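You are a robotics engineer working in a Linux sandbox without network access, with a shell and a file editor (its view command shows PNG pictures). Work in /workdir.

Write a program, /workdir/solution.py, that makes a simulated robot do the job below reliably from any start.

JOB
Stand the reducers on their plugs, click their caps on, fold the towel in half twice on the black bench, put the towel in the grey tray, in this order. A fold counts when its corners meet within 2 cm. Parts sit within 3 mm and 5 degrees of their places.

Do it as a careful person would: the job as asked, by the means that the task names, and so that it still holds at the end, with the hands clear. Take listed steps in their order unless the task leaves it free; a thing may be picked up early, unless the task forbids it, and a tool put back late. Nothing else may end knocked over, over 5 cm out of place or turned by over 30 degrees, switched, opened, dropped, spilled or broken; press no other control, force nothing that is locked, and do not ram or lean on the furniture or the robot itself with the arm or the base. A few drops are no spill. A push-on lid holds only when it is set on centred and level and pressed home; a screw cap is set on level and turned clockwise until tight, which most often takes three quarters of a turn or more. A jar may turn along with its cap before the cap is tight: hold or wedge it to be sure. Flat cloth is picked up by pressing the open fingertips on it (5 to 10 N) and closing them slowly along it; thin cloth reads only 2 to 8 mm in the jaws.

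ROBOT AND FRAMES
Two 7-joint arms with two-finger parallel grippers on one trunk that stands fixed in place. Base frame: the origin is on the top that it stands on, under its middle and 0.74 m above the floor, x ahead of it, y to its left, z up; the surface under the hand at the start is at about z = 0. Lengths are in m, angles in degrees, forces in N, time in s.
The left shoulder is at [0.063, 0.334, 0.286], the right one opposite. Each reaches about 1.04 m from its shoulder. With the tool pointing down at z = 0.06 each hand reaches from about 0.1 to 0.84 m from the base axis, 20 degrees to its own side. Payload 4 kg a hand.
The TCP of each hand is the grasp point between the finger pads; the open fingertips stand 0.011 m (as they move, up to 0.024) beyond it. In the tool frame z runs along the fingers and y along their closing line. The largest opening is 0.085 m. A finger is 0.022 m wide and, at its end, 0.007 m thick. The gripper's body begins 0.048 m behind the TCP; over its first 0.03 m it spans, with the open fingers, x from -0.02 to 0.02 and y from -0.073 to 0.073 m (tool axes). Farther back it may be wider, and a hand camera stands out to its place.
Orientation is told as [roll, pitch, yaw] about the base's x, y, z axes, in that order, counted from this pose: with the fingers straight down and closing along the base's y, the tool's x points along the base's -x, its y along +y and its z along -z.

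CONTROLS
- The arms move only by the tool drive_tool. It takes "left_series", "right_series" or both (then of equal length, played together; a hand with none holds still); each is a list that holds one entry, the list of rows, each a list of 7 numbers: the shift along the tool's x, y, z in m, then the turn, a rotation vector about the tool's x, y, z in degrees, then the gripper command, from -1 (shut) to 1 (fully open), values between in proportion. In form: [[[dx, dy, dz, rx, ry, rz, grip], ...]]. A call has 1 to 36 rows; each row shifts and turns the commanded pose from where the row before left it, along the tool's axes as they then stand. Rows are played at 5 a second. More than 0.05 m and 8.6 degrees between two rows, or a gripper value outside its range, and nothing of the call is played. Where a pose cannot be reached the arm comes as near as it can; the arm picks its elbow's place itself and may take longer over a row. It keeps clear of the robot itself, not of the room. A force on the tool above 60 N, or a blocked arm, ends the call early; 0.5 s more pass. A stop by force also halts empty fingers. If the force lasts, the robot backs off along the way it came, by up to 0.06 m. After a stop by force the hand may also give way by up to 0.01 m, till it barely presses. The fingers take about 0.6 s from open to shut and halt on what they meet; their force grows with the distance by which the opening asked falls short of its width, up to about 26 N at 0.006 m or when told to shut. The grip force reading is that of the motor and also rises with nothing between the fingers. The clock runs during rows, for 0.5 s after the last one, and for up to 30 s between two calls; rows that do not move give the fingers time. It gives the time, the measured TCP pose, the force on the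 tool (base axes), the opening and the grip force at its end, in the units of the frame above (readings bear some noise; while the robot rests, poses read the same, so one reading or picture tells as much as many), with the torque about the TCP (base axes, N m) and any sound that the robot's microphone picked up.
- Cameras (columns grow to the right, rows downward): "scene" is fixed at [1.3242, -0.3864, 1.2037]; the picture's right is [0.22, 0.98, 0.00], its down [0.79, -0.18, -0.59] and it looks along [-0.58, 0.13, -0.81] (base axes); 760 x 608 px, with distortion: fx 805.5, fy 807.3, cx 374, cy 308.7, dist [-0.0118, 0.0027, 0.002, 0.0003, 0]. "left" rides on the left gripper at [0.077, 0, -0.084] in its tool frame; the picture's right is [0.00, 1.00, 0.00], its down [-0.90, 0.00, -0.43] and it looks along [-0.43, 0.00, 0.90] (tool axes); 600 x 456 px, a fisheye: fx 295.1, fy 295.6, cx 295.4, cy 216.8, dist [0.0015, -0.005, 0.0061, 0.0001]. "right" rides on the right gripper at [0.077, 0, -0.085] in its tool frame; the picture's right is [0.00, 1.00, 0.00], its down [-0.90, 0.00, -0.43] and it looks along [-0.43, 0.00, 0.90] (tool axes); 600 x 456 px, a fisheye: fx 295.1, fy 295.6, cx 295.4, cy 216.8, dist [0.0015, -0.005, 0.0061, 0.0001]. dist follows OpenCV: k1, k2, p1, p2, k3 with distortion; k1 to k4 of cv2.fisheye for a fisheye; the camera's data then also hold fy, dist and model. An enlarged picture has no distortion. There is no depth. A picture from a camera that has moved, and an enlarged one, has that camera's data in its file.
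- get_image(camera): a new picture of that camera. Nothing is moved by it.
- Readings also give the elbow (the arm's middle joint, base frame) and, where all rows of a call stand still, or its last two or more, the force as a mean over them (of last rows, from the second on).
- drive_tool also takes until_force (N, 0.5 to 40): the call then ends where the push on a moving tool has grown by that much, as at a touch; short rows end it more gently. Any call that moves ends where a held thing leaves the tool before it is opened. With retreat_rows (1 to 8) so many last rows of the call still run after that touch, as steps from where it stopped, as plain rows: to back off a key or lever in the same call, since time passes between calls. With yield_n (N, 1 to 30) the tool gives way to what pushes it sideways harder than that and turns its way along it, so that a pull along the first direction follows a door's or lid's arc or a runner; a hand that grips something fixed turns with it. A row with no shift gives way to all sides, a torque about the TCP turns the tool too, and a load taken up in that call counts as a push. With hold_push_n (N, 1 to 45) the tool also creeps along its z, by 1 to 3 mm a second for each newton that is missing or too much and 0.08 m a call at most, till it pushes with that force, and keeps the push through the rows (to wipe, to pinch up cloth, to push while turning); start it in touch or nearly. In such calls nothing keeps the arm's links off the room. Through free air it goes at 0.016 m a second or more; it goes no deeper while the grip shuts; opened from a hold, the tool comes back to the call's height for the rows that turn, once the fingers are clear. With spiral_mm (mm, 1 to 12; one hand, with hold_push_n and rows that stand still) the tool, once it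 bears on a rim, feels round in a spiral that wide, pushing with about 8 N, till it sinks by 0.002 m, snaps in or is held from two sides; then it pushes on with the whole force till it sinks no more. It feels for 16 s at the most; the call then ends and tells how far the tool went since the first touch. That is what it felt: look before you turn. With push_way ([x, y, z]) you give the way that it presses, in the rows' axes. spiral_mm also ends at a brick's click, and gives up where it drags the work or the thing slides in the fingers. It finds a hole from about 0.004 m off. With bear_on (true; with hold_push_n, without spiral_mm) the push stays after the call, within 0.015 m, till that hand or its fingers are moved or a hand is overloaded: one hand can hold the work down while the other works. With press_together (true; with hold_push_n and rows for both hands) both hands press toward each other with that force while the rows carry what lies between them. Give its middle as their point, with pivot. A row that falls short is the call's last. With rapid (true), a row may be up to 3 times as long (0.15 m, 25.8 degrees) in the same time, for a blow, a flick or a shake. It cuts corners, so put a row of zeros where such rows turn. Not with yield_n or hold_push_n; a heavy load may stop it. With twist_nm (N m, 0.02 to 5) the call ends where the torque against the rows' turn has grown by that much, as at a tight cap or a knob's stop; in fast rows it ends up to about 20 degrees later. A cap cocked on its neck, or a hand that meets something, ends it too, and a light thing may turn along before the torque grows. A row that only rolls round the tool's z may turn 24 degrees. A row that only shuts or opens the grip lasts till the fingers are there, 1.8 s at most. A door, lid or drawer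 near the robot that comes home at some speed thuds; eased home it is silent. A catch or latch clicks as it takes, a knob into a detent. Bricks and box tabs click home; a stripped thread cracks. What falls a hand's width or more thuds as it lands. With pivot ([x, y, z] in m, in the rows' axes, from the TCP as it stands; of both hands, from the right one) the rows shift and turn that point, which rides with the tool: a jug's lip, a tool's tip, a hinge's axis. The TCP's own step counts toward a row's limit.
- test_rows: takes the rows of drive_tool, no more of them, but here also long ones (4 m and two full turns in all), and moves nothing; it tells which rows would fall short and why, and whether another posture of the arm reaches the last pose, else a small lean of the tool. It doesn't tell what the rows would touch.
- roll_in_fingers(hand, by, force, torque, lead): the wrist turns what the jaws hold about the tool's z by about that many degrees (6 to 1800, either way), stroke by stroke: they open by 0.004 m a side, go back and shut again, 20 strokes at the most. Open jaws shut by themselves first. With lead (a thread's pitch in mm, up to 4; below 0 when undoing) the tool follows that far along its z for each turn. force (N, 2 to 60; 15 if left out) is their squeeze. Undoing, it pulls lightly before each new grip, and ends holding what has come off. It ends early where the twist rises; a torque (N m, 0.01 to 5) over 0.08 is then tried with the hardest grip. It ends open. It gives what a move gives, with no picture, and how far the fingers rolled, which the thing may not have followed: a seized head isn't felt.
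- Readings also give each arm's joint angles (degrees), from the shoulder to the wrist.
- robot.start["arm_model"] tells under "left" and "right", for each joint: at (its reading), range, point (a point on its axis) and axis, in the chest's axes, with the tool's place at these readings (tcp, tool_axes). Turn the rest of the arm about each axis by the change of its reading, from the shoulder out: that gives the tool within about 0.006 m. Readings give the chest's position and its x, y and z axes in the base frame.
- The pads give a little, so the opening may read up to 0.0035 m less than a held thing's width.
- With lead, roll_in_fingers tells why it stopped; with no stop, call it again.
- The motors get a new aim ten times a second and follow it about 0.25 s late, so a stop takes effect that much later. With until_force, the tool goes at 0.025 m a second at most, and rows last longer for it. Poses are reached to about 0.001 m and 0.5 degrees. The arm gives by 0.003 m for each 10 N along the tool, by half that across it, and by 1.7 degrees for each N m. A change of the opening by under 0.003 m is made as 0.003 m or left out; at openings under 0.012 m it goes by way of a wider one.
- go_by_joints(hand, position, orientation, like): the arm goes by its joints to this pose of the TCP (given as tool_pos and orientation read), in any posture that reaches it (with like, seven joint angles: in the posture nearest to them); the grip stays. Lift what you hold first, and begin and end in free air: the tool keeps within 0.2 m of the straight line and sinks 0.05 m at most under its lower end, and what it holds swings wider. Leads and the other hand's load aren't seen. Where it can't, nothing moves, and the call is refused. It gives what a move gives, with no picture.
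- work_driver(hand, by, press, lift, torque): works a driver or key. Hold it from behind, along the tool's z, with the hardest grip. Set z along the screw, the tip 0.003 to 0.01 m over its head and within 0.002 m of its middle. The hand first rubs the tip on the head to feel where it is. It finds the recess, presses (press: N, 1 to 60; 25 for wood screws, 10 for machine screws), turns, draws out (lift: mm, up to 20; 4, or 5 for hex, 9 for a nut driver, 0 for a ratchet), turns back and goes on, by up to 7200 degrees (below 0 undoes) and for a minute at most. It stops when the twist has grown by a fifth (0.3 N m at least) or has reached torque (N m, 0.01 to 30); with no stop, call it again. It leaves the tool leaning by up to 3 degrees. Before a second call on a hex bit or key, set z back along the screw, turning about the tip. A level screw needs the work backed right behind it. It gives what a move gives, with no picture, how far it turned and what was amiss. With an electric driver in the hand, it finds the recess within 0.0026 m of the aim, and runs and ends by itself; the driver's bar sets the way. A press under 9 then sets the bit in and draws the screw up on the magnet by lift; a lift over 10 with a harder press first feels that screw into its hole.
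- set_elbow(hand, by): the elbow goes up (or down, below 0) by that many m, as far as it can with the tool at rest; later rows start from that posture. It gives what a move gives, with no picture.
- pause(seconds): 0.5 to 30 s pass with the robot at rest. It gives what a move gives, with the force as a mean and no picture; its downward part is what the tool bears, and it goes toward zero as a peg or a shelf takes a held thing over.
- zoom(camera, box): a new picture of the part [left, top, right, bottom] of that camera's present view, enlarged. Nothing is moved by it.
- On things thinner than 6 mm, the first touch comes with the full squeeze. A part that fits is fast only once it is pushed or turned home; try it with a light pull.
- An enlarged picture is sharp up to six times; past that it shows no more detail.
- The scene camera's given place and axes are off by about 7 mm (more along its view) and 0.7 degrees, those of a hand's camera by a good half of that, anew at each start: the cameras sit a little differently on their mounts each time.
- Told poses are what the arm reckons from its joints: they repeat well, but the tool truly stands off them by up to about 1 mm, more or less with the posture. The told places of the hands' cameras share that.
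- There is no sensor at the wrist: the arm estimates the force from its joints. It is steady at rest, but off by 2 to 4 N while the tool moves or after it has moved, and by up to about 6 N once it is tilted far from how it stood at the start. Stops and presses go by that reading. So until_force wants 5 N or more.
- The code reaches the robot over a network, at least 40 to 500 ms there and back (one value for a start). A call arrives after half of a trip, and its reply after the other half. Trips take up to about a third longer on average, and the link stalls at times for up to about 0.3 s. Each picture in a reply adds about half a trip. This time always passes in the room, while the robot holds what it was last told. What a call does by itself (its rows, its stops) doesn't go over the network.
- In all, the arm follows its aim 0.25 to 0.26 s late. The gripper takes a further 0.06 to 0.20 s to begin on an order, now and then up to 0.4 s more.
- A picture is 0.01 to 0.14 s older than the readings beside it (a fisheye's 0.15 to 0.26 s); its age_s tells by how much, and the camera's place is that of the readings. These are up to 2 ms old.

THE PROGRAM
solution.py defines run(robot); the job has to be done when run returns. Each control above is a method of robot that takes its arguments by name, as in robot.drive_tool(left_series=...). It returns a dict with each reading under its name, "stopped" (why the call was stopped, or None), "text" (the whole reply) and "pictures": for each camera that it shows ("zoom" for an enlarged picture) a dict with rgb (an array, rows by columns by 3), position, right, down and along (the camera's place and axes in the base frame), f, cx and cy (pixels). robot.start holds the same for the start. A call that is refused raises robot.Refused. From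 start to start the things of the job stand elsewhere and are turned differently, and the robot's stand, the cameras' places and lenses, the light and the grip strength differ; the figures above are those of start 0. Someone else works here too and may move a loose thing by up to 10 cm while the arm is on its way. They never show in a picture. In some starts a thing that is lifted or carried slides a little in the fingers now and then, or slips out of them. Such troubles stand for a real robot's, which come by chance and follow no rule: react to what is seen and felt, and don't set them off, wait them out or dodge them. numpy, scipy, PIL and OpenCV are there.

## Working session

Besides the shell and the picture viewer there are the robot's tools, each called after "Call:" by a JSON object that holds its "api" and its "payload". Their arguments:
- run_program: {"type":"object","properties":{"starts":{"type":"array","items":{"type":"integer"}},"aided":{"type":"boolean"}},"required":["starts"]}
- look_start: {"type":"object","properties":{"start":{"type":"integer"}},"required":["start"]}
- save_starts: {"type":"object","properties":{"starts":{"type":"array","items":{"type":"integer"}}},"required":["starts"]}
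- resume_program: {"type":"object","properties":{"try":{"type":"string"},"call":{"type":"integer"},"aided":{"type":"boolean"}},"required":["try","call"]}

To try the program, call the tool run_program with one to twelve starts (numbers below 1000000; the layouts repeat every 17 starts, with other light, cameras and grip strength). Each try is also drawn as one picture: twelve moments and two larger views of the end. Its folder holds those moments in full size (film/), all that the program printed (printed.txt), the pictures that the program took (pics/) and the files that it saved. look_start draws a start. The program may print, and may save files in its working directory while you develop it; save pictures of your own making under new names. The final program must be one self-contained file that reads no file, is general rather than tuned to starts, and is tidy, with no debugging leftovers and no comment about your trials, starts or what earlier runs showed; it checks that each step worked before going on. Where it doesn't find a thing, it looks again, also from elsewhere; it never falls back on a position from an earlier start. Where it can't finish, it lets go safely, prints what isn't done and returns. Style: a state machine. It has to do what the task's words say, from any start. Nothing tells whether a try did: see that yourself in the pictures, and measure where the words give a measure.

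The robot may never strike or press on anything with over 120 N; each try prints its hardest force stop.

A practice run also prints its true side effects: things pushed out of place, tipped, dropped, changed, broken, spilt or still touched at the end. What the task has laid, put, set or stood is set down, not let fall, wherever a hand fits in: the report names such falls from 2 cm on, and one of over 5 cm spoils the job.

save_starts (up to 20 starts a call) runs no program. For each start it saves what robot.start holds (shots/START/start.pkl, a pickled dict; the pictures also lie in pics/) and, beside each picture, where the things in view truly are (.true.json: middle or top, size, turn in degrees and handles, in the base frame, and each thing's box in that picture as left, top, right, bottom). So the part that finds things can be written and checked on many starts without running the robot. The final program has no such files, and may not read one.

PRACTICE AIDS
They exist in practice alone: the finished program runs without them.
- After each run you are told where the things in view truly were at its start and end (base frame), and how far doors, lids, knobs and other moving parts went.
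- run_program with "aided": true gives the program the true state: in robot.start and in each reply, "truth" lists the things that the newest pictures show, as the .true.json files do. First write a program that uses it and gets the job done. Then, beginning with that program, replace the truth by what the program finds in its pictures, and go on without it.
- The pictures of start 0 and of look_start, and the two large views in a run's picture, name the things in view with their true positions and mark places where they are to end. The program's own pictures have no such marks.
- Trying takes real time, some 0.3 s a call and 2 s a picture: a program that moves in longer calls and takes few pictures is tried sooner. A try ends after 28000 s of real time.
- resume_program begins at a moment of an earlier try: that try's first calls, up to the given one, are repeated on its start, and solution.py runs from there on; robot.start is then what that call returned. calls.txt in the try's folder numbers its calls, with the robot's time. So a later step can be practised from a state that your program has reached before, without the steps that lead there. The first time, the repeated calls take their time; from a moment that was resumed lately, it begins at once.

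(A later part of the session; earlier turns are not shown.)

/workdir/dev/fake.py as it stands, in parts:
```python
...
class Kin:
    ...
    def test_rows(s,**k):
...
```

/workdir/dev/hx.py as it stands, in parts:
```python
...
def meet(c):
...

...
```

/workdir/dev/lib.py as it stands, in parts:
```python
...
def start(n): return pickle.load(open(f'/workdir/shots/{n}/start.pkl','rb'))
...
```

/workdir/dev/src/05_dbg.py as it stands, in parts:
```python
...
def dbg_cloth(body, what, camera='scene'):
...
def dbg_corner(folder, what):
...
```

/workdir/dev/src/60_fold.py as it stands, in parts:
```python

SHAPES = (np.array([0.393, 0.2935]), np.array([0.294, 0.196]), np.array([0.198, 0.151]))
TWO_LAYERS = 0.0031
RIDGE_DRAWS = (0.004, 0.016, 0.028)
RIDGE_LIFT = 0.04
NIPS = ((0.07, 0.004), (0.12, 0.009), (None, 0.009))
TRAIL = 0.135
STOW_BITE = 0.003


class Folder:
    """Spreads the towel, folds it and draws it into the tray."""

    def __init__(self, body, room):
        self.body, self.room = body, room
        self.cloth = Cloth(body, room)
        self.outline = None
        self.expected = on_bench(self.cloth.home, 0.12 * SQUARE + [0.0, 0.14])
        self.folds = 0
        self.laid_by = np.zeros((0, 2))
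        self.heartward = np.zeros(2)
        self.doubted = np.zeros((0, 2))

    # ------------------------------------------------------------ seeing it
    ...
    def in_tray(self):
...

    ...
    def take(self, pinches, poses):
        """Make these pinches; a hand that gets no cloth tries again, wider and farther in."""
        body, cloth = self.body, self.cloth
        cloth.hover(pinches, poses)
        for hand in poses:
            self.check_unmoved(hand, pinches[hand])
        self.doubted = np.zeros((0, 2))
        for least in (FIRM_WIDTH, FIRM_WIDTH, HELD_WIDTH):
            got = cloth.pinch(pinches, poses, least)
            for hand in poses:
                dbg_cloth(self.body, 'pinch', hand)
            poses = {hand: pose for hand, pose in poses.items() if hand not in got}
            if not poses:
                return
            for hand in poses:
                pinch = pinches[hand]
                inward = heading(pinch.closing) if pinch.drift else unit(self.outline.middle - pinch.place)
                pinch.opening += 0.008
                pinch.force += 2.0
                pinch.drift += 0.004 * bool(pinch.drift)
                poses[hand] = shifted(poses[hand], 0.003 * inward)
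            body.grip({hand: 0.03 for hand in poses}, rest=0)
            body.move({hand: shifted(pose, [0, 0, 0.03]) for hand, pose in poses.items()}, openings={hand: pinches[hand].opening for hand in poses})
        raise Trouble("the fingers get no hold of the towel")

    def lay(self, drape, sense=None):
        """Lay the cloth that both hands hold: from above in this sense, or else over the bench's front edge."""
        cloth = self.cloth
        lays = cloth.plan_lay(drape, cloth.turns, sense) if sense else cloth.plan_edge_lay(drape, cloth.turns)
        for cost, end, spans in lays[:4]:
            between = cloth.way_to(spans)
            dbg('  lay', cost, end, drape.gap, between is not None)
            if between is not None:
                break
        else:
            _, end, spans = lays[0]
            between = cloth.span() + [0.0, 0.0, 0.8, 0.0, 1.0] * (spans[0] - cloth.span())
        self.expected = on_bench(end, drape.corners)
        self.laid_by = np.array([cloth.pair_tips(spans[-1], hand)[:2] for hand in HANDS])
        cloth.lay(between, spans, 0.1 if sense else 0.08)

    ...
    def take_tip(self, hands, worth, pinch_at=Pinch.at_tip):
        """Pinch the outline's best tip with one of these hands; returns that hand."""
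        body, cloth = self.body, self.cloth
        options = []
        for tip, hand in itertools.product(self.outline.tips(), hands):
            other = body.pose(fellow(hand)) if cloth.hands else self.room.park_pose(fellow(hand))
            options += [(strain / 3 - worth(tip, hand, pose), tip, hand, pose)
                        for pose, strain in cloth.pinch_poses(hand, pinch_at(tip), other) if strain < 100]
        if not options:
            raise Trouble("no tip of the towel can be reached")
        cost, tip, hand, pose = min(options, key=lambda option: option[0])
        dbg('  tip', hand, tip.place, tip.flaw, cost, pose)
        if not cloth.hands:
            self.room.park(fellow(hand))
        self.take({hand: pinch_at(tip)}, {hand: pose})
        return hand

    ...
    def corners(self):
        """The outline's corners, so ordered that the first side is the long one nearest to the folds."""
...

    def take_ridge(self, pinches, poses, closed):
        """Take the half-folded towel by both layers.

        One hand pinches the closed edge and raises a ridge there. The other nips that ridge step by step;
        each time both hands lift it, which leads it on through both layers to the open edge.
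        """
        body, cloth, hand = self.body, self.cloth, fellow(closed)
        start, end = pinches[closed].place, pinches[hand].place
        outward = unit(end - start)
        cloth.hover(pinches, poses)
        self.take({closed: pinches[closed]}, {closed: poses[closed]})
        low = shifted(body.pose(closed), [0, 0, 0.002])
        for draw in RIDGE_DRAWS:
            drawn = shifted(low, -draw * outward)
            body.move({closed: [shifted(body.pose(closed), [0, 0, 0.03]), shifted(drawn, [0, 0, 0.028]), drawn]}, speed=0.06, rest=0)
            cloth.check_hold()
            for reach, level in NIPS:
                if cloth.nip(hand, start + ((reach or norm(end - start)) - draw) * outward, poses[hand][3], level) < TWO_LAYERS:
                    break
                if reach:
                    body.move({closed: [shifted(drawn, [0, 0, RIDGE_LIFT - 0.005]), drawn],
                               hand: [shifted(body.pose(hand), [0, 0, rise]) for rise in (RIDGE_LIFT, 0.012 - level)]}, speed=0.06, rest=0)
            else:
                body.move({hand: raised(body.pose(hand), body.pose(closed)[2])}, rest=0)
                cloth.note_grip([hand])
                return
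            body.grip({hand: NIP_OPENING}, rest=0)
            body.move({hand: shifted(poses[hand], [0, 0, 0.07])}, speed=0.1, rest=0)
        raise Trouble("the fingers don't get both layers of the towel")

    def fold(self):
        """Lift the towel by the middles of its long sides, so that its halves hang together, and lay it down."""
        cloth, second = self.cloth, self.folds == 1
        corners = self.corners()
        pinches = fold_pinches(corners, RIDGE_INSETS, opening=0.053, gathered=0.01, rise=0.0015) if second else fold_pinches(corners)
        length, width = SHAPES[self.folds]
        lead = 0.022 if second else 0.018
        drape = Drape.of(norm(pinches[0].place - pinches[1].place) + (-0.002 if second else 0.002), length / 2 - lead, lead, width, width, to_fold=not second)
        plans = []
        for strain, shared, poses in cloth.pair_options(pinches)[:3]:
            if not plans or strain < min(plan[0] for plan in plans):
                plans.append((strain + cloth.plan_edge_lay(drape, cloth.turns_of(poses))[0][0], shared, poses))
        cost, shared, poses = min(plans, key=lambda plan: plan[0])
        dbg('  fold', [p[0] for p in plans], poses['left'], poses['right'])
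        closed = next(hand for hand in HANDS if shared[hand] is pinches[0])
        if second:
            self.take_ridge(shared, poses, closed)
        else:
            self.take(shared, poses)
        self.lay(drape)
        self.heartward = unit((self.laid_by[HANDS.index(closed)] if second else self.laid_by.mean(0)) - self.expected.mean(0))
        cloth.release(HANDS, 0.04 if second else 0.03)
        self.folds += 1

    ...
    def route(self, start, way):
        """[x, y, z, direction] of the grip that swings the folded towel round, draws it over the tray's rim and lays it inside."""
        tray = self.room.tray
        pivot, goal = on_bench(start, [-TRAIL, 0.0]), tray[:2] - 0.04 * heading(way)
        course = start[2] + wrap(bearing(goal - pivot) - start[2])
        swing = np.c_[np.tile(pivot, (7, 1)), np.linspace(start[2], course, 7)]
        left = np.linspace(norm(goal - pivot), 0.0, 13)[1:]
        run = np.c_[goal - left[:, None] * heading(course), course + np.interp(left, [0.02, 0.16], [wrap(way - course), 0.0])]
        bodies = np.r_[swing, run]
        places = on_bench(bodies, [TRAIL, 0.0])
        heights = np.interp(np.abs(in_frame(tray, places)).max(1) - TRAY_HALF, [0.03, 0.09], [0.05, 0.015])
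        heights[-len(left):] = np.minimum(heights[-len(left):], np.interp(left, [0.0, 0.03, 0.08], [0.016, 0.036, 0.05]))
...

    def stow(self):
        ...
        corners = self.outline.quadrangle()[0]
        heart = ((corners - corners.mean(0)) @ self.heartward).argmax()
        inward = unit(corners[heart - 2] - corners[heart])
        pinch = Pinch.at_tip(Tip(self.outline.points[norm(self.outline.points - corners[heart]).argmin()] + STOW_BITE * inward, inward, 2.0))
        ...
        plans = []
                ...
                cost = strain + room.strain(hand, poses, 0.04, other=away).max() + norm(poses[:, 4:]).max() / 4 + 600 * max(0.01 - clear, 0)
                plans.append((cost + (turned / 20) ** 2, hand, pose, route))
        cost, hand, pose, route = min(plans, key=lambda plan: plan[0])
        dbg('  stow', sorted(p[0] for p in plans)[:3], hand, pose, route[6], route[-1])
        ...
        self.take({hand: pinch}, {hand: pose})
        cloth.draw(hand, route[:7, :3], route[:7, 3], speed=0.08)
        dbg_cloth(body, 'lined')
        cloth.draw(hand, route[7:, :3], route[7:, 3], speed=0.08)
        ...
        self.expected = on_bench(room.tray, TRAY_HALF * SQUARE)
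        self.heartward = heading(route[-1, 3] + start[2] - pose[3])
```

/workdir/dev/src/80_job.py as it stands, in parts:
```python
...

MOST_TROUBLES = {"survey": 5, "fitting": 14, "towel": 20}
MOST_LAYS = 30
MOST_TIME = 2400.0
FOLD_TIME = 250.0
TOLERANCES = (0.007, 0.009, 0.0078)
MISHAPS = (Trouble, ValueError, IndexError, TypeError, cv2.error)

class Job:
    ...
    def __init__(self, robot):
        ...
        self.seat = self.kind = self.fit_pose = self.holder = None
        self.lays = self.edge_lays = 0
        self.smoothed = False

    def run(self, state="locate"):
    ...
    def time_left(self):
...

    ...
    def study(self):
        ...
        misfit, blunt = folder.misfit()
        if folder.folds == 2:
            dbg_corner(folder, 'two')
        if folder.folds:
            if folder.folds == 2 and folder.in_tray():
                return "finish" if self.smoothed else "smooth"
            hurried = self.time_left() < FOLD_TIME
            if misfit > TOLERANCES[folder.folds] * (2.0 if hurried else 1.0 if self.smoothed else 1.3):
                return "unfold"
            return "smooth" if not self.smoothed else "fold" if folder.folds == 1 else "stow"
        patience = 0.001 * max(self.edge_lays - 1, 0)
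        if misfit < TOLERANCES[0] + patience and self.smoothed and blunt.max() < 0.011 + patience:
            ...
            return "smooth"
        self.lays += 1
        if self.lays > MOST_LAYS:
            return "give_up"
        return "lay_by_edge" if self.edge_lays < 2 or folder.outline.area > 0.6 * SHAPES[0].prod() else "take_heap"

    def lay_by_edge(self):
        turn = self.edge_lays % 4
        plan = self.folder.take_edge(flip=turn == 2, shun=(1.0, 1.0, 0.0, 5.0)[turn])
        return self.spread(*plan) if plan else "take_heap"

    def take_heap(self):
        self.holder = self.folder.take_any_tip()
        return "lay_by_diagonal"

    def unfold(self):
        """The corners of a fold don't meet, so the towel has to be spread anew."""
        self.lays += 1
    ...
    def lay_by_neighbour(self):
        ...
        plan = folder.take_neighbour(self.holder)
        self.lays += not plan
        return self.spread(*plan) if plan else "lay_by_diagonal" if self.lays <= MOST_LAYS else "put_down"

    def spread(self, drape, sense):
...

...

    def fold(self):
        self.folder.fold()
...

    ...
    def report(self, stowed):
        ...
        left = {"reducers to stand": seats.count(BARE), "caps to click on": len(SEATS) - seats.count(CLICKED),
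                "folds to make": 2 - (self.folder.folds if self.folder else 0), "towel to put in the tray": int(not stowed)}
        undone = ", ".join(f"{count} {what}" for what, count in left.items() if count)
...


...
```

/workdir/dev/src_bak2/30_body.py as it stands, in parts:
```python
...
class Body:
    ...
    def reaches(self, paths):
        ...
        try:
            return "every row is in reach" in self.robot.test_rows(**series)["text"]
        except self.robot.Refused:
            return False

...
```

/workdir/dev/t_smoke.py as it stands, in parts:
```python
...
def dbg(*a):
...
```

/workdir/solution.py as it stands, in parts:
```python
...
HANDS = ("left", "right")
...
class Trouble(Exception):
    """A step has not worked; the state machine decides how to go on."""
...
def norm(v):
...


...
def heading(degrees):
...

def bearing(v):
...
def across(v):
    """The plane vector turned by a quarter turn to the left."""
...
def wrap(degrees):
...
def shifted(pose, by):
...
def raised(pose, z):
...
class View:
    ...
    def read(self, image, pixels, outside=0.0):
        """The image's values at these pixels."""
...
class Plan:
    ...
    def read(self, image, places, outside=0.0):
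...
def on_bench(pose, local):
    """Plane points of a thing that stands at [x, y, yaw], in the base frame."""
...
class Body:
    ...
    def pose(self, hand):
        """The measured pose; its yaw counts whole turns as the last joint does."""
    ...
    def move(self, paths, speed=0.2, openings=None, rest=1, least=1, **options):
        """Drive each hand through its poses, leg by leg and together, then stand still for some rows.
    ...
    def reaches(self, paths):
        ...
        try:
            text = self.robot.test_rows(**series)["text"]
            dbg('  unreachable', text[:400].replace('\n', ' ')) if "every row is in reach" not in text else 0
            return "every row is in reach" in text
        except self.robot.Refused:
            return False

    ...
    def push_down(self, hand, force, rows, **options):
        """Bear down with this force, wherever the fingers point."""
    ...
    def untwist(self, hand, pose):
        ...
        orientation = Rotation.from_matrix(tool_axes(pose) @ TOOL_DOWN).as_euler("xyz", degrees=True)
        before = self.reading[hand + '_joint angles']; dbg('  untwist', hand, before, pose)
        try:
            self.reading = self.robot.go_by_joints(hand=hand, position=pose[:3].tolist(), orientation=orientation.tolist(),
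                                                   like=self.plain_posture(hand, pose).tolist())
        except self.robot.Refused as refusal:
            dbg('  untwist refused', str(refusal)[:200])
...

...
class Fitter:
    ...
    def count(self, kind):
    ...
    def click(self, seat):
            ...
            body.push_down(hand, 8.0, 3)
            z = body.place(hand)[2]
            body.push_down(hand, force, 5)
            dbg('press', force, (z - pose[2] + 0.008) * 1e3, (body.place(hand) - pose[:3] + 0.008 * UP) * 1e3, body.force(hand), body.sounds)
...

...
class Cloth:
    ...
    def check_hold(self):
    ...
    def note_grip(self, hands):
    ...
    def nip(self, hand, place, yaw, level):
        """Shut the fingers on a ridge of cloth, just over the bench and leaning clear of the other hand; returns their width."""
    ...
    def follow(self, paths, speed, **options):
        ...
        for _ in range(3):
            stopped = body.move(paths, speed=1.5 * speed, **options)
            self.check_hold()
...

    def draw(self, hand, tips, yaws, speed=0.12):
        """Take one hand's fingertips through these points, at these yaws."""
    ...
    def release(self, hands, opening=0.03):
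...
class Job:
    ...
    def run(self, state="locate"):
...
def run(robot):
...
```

```bash
cd /workdir; cat > /tmp/edit.py <<'EOF'
import re
def sub(path, old, new):
    s = open(path).read()
    assert s.count(old) == 1, (path, old, s.count(old))
    open(path, 'w').write(s.replace(old, new))
F='dev/src/60_fold.py'; J='dev/src/80_job.py'
sub(F, '''TWO_LAYERS = 0.0031
RIDGE_DRAWS = (0.004, 0.016, 0.028)
RIDGE_LIFT = 0.04
NIPS = ((0.07, 0.004), (0.12, 0.009), (None, 0.009))
TRAIL = 0.135
STOW_BITE = 0.003
''', '''RIDGE_DRAW = 0.004
RIDGE_LIFT = 0.04
NIPS = ((0.07, 0.004, 0.0026), (0.12, 0.009, 0.0026), (None, 0.009, 0.0031))
WEDGED = 0.01
TRAIL = 0.135
STOW_BITE = 0.003
STOW_SLANT = 20.0
''')
sub(F, '''        self.heartward = np.zeros(2)
''', '''        self.heartward = np.zeros(2)
        self.heart_side = 0
''')
s = open(F).read()
a = s.index("        low = shifted(body.pose(closed), [0, 0, 0.002])"); b = s.index("    def fold(self):")
s = s[:a] + '''        drawn = shifted(body.pose(closed), [*(-RIDGE_DRAW * outward), 0.002])
        body.move({closed: [shifted(body.pose(closed), [0, 0, 0.03]), shifted(drawn, [0, 0, 0.028]), drawn]}, speed=0.06, rest=0)
        cloth.check_hold()
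        for reach, level, least in NIPS:
            place = start + ((reach or norm(end - start)) - RIDGE_DRAW) * outward
            for aside in (0.0, 0.007, -0.007):
                width = cloth.nip(hand, place + aside * across(outward), poses[hand][3], level)
                if width < WEDGED:
                    break
            if width < least:
                raise Trouble("the fingers don't get both layers of the towel")
            if reach:
                body.move({closed: [shifted(drawn, [0, 0, RIDGE_LIFT - 0.005]), drawn],
                           hand: [shifted(body.pose(hand), [0, 0, rise]) for rise in (RIDGE_LIFT, 0.012 - level)]}, speed=0.06, rest=0)
        body.move({hand: raised(body.pose(hand), body.pose(closed)[2])}, rest=0)
        cloth.note_grip([hand])

''' + s[b:]
open(F, 'w').write(s)
sub(F, '''        cloth.release(HANDS, 0.04 if second else 0.03)
''', '''        self.heart_side = HANDS.index(closed)
        cloth.release(HANDS, 0.04 if second else 0.03)
''')
sub(F, '''        pivot, goal = on_bench(start, [-TRAIL, 0.0]), tray[:2] - 0.04 * heading(way)
''', '''        pivot = on_bench(start, [-TRAIL, 0.0])
        way += np.clip(wrap(bearing(tray[:2] - pivot) - way), -STOW_SLANT, STOW_SLANT)
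        goal = tray[:2] - 0.04 * heading(way)
''')
sub(F, '''        heart = ((corners - corners.mean(0)) @ self.heartward).argmax()
''', '''        heart = max((self.heart_side, self.heart_side + 2), key=lambda k: corners[k] @ self.heartward)
''')
sub(F, "plans.append((cost + (turned / 20) ** 2, hand, pose, route))", "plans.append((cost + (turned / 18) ** 3, hand, pose, route))")
sub(F, '''        cloth.draw(hand, route[:7, :3], route[:7, 3], speed=0.08)
''', '''        ways = heading(route[:, 3] + start[2] - pose[3])
        self.heartward = ways[3]
        cloth.draw(hand, route[:7, :3], route[:7, 3], speed=0.08)
        self.heartward = ways[6]
''')
sub(F, '''        self.heartward = heading(route[-1, 3] + start[2] - pose[3])''', '''        self.heartward = ways[-1]''')
sub(F, '''class Folder:
    """Spreads the towel, folds it and draws it into the tray."""
''', '''class Folder:
    """Spreads the towel, folds it and draws it into the tray.

    The heart of the folded towel is its closed edge, and after the second fold the corner at which both folds meet.
    """
''')
sub(F, "SHAPES = (", "# ---------------------------------------------------------------- folding the towel\n\nSHAPES = (")

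sub(J, '''MOST_TROUBLES = {"survey": 5, "fitting": 14, "towel": 20}
MOST_LAYS = 30
MOST_TIME = 2400.0
FOLD_TIME = 250.0
TOLERANCES = (0.007, 0.009, 0.0078)
''', '''MOST_TROUBLES = {"survey": 5, "fitting": 14, "towel": 60}
MOST_TIME = 2100.0
FOLD_TIME = 250.0
TOLERANCES = (0.007, 0.009, 0.0078)
TRAY_TOLERANCE = 0.016
''')
sub(J, '''        self.lays = self.edge_lays = 0
        self.smoothed = False
''', '''        self.edge_lays = 0
        self.smoothed = self.askew = False
''')
sub(J, '''            if folder.folds == 2 and folder.in_tray():
                return "finish" if self.smoothed else "smooth"
            hurried = self.time_left() < FOLD_TIME
            if misfit > TOLERANCES[folder.folds] * (2.0 if hurried else 1.0 if self.smoothed else 1.3):
                return "unfold"
            return "smooth" if not self.smoothed else "fold" if folder.folds == 1 else "stow"
''', '''            return self.after_fold(misfit)
''')
sub(J, '''        self.lays += 1
        if self.lays > MOST_LAYS:
            return "give_up"
        return "lay_by_edge" if self.edge_lays < 2 or folder.outline.area > 0.6 * SHAPES[0].prod() else "take_heap"
''', '''        return "lay_by_edge" if self.edge_lays < 2 or folder.outline.area > 0.6 * SHAPES[0].prod() else "take_heap"

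    def after_fold(self, misfit):
        """The state in which to go on with a folded towel; one whose corners don't meet is folded anew while there is time."""
        folder = self.folder
        stowed = folder.folds == 2 and folder.in_tray()
        tolerance = TRAY_TOLERANCE if stowed else TOLERANCES[folder.folds]
        if misfit > tolerance * (1.0 if self.smoothed else 1.3):
            if self.time_left() > FOLD_TIME * (1 + stowed) or (misfit > 2 * tolerance and not stowed):
                return "unfold"
            self.askew = True
        return "smooth" if not self.smoothed else "finish" if stowed else "fold" if folder.folds == 1 else "stow"
''')
sub(J, '''        self.lays += 1
        self.folder.folds = 0
''', '''        self.folder.folds, self.askew = 0, False
''')
sub(J, '''        self.lays += not plan
        return self.spread(*plan) if plan else "lay_by_diagonal" if self.lays <= MOST_LAYS else "put_down"
''', '''        return self.spread(*plan) if plan else "lay_by_diagonal"
''')
sub(J, '''"folds to make": 2 - (self.folder.folds if self.folder else 0), "towel to put in the tray": int(not stowed)}''',
       '''"folds to make": 2 - (self.folder.folds if self.folder else 0), "towel to put in the tray": int(not stowed),
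                "fold whose corners may not meet": int(self.askew)}''')
EOF
python3 /tmp/edit.py && cat > dev/strip.py <<'EOF'
import ast, glob, re
parts = [p for p in sorted(glob.glob('/workdir/dev/src/[0-8]*.py')) if not p.endswith('05_dbg.py')]
s = "\n\n\n".join(open(p).read().strip("\n") for p in parts) + "\n"
def sub(old, new):
    global s
    assert s.count(old) == 1, (old, s.count(old))
    s = s.replace(old, new)
sub("""            for hand in poses:
                dbg_cloth(self.body, 'pinch', hand)
""", "")
sub("""        if folder.folds == 2:
            dbg_corner(folder, 'two')
""", "")
sub("""        before = self.reading[hand + '_joint angles']; dbg('  untwist', hand, before, pose)
""", "")
s = "".join(l for l in s.splitlines(True) if not re.match(r"\s*dbg\w*\(", l))
sub("except self.robot.Refused as refusal:", "except self.robot.Refused:")
sub("""            text = self.robot.test_rows(**series)["text"]
            return "every row is in reach" in text
""", """            return "every row is in reach" in self.robot.test_rows(**series)["text"]
""")
sub("            z = body.place(hand)[2]\n            body.push_down(hand, force, 5)", "            body.push_down(hand, force, 5)")
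sub("            stopped = body.move(paths, speed=1.5 * speed, **options)", "            body.move(paths, speed=1.5 * speed, **options)")
sub("for cost, end, spans in lays[:4]:", "for _, end, spans in lays[:4]:")
sub("cost, tip, hand, pose = min(options,", "_, tip, hand, pose = min(options,")
sub("cost, shared, poses = min(plans,", "_, shared, poses = min(plans,")
sub("cost, hand, pose, route = min(plans,", "_, hand, pose, route = min(plans,")
s = re.sub(r"\n{4,}", "\n\n\n", s)
assert 'dbg' not in s
tree = ast.parse(s)
open('/workdir/solution.py', 'w').write(s)
# unused names
for fn in ast.walk(tree):
    if isinstance(fn, ast.FunctionDef):
        stores = {n.id for n in ast.walk(fn) if isinstance(n, ast.Name) and isinstance(n.ctx, ast.Store)} | {a.arg for a in fn.args.args}
        loads = {n.id for n in ast.walk(fn) if isinstance(n, ast.Name) and isinstance(n.ctx, ast.Load)}
        un = stores - loads - {'_', 'self', 'cls'}
        if un: print('unused in', fn.name, un)
        if len(re.findall(r'\b%s\b' % fn.name, s)) < 2 and not fn.name.startswith('__'): print('unused fn', fn.name)
for n in tree.body:
    if isinstance(n, ast.Assign):
        for t in ast.walk(n.targets[0]):
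            if isinstance(t, ast.Name) and len(re.findall(r'\b%s\b' % t.id, s)) < 2: print('unused const', t.id)
import builtins
defined = set(dir(builtins)) | {n.id for n in ast.walk(tree) if isinstance(n, ast.Name) and isinstance(n.ctx, ast.Store)} | {n.name for n in ast.walk(tree) if isinstance(n, (ast.FunctionDef, ast.ClassDef, ast.ExceptHandler))} | {n.arg for n in ast.walk(tree) if isinstance(n, ast.arg)} | {(a.asname or a.name) for n in ast.walk(tree) if isinstance(n, (ast.Import, ast.ImportFrom)) for a in n.names}
print('undefined', {n.id for n in ast.walk(tree) if isinstance(n, ast.Name)} - defined)
attrs = {n.attr for n in ast.walk(tree) if isinstance(n, ast.Attribute) and isinstance(n.ctx, ast.Store)} - {n.attr for n in ast.walk(tree) if isinstance(n, ast.Attribute) and isinstance(n.ctx, ast.Load)}
print('attrs never read', attrs, 'lines', s.count('\n'))
EOF
python3 dev/strip.py; grep -n "truth\|open(\|pickle\|imwrite\|self.lays\|MOST_LAYS" solution.py; cat dev/t_smoke.py | head -80; cat dev/fake.py | head -40
```

```text
undefined set()
attrs never read set() lines 2643
exec(open('/workdir/dev/fake.py').read())
import traceback
def dbg(*a):
    if str(a[0]).startswith(('==','TROUBLE','  lay','  fold','  stow','  shape')):
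        with np.printoptions(precision=3,suppress=True): print(*a[:6])
def dbg_trouble(job,state,t): print('TROUBLE',state,repr(t), '' if isinstance(t,Trouble) else traceback.format_exc())
def dbg_enough(*a): return False
def ccw(c): return c if cv2.contourArea(np.float32(c),oriented=True)>0 else c[::-1]
for n in map(int,sys.argv[1:]):
    job,rob=fake_job(n); rob.floor=0.004; job.stage='towel'; f=job.folder=Folder(job.body,job.room); job.measure_tray=lambda:None; job.fitter.read_seats=lambda v:None
    job.room.posts=np.zeros((0,4)); job.fitter.seats=[CLICKED]*6
    st={'k':0,'bad':1}
    def find(view,level=0):
        e=f.expected
        if len(e)!=4: return st['last']
        c=ccw(np.array(e))
        if f.folds==2 and np.abs(in_frame(job.room.tray,c.mean(0))).max()<0.01:
            c=ccw(on_bench(job.room.tray,SQUARE*SHAPES[2]/2))
        else:
            sides=norm(np.roll(c,-1,0)-c); c=long_side_first(c); u=unit(c[1]-c[0]); half=SHAPES[f.folds]/2*(0.7 if st['k']<2 else 1)
            if f.folds==2 and st['bad']: half=half*[1,1.25]; 
            c=ccw(c.mean(0)+(SQUARE*half)@np.array([u,across(u)]))
        st['last']=fake_outline(c); return st['last']
    Outline.find=staticmethod(find); f.check_unmoved=lambda *a:None
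    ol=f.lay
    def lay(*a): st['k']+=1; ol(*a)
    f.lay=lay
    ou=job.unfold
    def unf(): st['bad']=0; return ou()
    job.unfold=unf
    t=time.time(); job.run('study'); print(n,'time',time.time()-t,rob.r['time'])
    f.cloth.hands=list(HANDS); f.cloth.under_way=True; job.body.opening={h:0.0 for h in HANDS}; job.give_up()
exec(open('/workdir/dev/lib.py').read())
import copy
def dbg(*a):
    with np.printoptions(precision=3,suppress=True): print(*a)
def dbg_cloth(*a): pass
def dbg_outline(*a): pass
def dbg_corner(*a): pass
class Kin:
    class Refused(Exception): pass
    def __init__(s,st):
        s.start=st; s.r={k:copy.copy(v) for k,v in st.items()}; s.r['stopped']=None; s.r['text']=''; s.floor=0.0; s.body=None
    def drive_tool(s,left_series=None,right_series=None,**k):
        r=s.r=dict(s.r)
        for h,ser in (('left',left_series),('right',right_series)):
            if not ser: continue
            assert 1<=len(ser[0])<=36
            A=Rotation.from_euler('xyz',r[h+'_orientation'],degrees=True).as_matrix()@TOOL_DOWN; p=np.array(r[h+'_tool_pos'],float); j=list(r[h+'_joint angles'])
            y0=tool_angles(A)[0]; m0=s.body.middle_yaw(h,p)
            for row in ser[0]:
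                assert norm(np.array(row[:3]))<=0.05 and norm(np.array(row[3:6]))<=8.6,row
                p=p+A@row[:3]; A=A@Rotation.from_rotvec(row[3:6],degrees=True).as_matrix()
                y=tool_angles(A)[0]; m=s.body.middle_yaw(h,p); j[6]-=s.body.wrist_sense[h]*(wrap(y-y0)-wrap(m-m0)); y0,m0=y,m
            r[h+'_tool_pos']=list(p); r[h+'_orientation']=list(Rotation.from_matrix(A@TOOL_DOWN).as_euler('xyz',degrees=True)); r[h+'_joint angles']=j
            r[h+'_width']=max((row[6]+1)/2*OPEN,s.floor); r[h+'_force']=[0,0,k.get('hold_push_n',0)]
        r['time']+=0.5+0.2*len((left_series or right_series)[0]); return r
    def test_rows(s,**k):
        assert all(len(v[0])<=36 for v in k.values()); return {'text':'every row is in reach'}
    def set_elbow(s,**k): return s.r
    def go_by_joints(s,**k): return s.r
    def get_image(s,camera): return s.start
def fake_job(n,run='082'):
    rob=Kin(start(n%17)); job=Job(rob); rob.body=job.body
    S=eval([l for l in open(f'/workdir/runs/{run}_start{n}/dbg.txt') if l.startswith('STATE')][0][6:])
    for k in ('brink','plate','leaflet','tray'): setattr(job.room,k,np.array(S[k]))
    return job,rob
def fake_outline(corners):
    pts=np.concatenate([np.linspace(a,b,int(norm(b-a)/0.002),endpoint=False) for a,b in zip(corners,np.roll(corners,-1,0))])
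    return Outline(None,pts,np.zeros(len(pts),bool))
```

```bash
cd /workdir; head -12 dev/lib.py; (timeout 100 python3 dev/t_smoke.py 102 2>&1 | tail -25) & (timeout 100 python3 dev/t_smoke.py 105 2>&1 | tail -8) ; wait; cat dev/x26.py; cat /tmp/extra.py
```

```text
import glob,os,pickle,json,time,sys
from PIL import Image
for _f in sorted(glob.glob('/workdir/dev/src/*.py')): exec(compile(open(_f).read(),_f,'exec'))
def start(n): return pickle.load(open(f'/workdir/shots/{n}/start.pkl','rb'))
def truth(n):
    T=[]
    for c in ('scene','right','left'):
        for t in json.load(open(f'/workdir/shots/{n}/pics/000_{c}.true.json'))['things']:
            if not any(u['name']==t['name'] and u.get('centre')==t.get('centre') for u in T): T.append(t)
    return T
def sview(s,c):
    tool=None if c=='scene' else (np.array(s[c+'_tool_pos']),Rotation.from_euler('xyz',s[c+'_orientation'],degrees=True).as_matrix()@TOOL_DOWN,s[c+'_width'])
  lay 7.40644224881064 [  0.408  -0.151 244.994] 0.27349999925812196 True
== study 355 (12)
  shape 1 sides [0. 0. 0. 0.] skew -1.321391035480346e-05
== smooth 362 (12)
== study 376 (12)
  shape 1 sides [0. 0. 0. 0.] skew -1.321391035480346e-05
== fold 379 (12)
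  fold [np.float64(15.009202829474663)] [  0.475  -0.008   0.022 244.994   0.      0.   ] [ 0.403 -0.161  0.022 64.994  0.     0.   ]
  lay 6.400274786852593 [  0.45   -0.067 216.994] 0.1670000015943848 True
== study 428 (12)
  shape 2 sides [-0. -0.  0.  0.] skew -1.5738365138906474e-05
== smooth 436 (12)
== study 442 (12)
  shape 2 sides [-0. -0.  0.  0.] skew -1.5738365138906474e-05
== stow 445 (12)
  stow [np.float64(33.34479904511984), np.float64(35.085806591988444), np.float64(130.2437629659373)] left [  0.491  -0.146   0.026 179.664   0.      0.   ] [ 0.36   0.037  0.015 76.106] [ 0.114  0.207  0.016 24.5  ]
== study 472 (12)
  shape 2 sides [ 0. -0. -0.  0.] skew 1.0089810847935254e-05
== smooth 481 (12)
== study 488 (12)
  shape 2 sides [ 0. -0. -0.  0.] skew 1.0089810847935254e-05
== finish 493 (12)
Done: reducers stood, caps clicked on, towel folded twice and in the tray.
102 time 11.90455436706543 499.99999999999983
Not done: 1 towel to put in the tray.
  shape 2 sides [-0. -0.  0.  0.] skew -2.707981117122671e-06
== smooth 494 (16)
== study 502 (17)
  shape 2 sides [-0. -0.  0.  0.] skew -2.707981117122671e-06
== finish 505 (17)
Done: reducers stood, caps clicked on, towel folded twice and in the tray.
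105 time 16.20373821258545 512.1999999999999
Not done: 1 towel to put in the tray.
UNW = False
def run(robot):
    job = dev_setup(robot); f = job.folder = Folder(job.body, job.room); f.folds = 1; body = job.body
    c = np.array([x for x in robot.get_image(camera='scene')['truth'] if x['name'] == 'towel'][0]['own_corners'])[:, :2]
    f.expected = np.r_[c, c + 0.2 * unit(np.array([0.458, -0.083]) - c.mean(0))]
    f.survey()
    f.heartward = unit(f.outline.middle - c.mean(0)); f.misfit()
    class Stop(Exception): pass
    def stop(*a): raise Stop
    if not LAY: f.lay = stop
    try: f.fold(); dbg_cloth(body, 'end')
    except Stop: pass
MOST_TIME = 1300.0; FOLD_TIME = 200.0
```

```bash
cd /workdir; grep -n "#" solution.py | grep -v "^.*# ------" ; grep -n -i "trial\|start [0-9]\|earlier run\|todo\|debug" solution.py; awk 'length>170' solution.py | wc -l; sed -n 118,135p solution.py
```

```text
1

# ---------------------------------------------------------------- pictures

class View:
    """A picture, its camera and the colour measures that the finders work on."""

    def __init__(self, picture, camera, tool=None):
        self.camera = camera
        self.tool = tool
        self.rgb = picture["rgb"]
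        self.told_place = np.array(picture["position"], float)
        u, _, vt = np.linalg.svd(np.array([picture[k] for k in ("right", "down", "along")], float))
        self.told_axes = u @ vt
        self.focal = np.array([picture["f"], picture.get("fy", picture["f"])])
        self.centre = np.array([picture["cx"], picture["cy"]])
        self.fisheye = picture.get("model") == "fisheye"
        self.dist = np.array(picture.get("dist", np.zeros(5)), float)
        self.mount(np.zeros(6))
```

```bash
cd /workdir; sed -i 's/^MOST_TIME = 2100.0/MOST_TIME = 2200.0/' dev/src/80_job.py; python3 dev/strip.py; sed "s#^exec(open('/workdir/dev/fake.py').read())#exec(open('/workdir/dev/fake.py').read()); exec(compile(open('/workdir/solution.py').read(),'solution.py','exec'))#" dev/t_smoke.py > /tmp/t_smoke2.py; for n in 102 104 107 110; do (timeout 100 python3 /tmp/t_smoke2.py $n 2>&1 | tail -4) & done; wait; cp solution.py dev/final_candidate1.py; sed -n '/^    def run(self/,/^    def time_left/p' solution.py
```

```text
undefined set()
attrs never read set() lines 2643
Done: reducers stood, caps clicked on, towel folded twice and in the tray.
110 time 24.99651861190796 522.4
Not done: 1 towel to put in the tray.
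Done: reducers stood, caps clicked on, towel folded twice and in the tray.
102 time 26.17614436149597 499.99999999999983
Not done: 1 towel to put in the tray.
Done: reducers stood, caps clicked on, towel folded twice and in the tray.
107 time 28.863065481185913 525.1999999999999
Not done: 1 towel to put in the tray.
Done: reducers stood, caps clicked on, towel folded twice and in the tray.
104 time 30.532071828842163 512.8
Not done: 1 towel to put in the tray.
    def run(self, state="locate"):
        while state != "done":
            if state in ("choose", "study", "lay_by_diagonal") and self.time_left() < (-FOLD_TIME if self.folder and self.folder.folds else 0.0):
                state = "give_up"
            try:
                state = getattr(self, state)()
            except (*MISHAPS, self.robot.Refused) as trouble:
                state = self.after_trouble(state, trouble)

    def time_left(self):
```

```bash
cd /workdir; python3 - <<'EOF'
p='dev/strip.py'; s=open(p).read()
s=s.replace('s = re.sub(r"\\n{4,}"', 'sub("    def run(self, state=\\"locate\\"):\\n", "    def run(self):\\n        state = \\"locate\\"\\n")\ns = re.sub(r"\\n{4,}"')
open(p,'w').write(s)
EOF
python3 dev/strip.py; diff solution.py dev/final_candidate1.py; cp solution.py dev/final_candidate1.py; python3 -c "import solution; print(solution.MOST_TIME)"; rm -rf __pycache__
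```

```text
undefined set()
attrs never read set() lines 2644
2376,2377c2376
<     def run(self):
<         state = "locate"
---
>     def run(self, state="locate"):
2200.0
```

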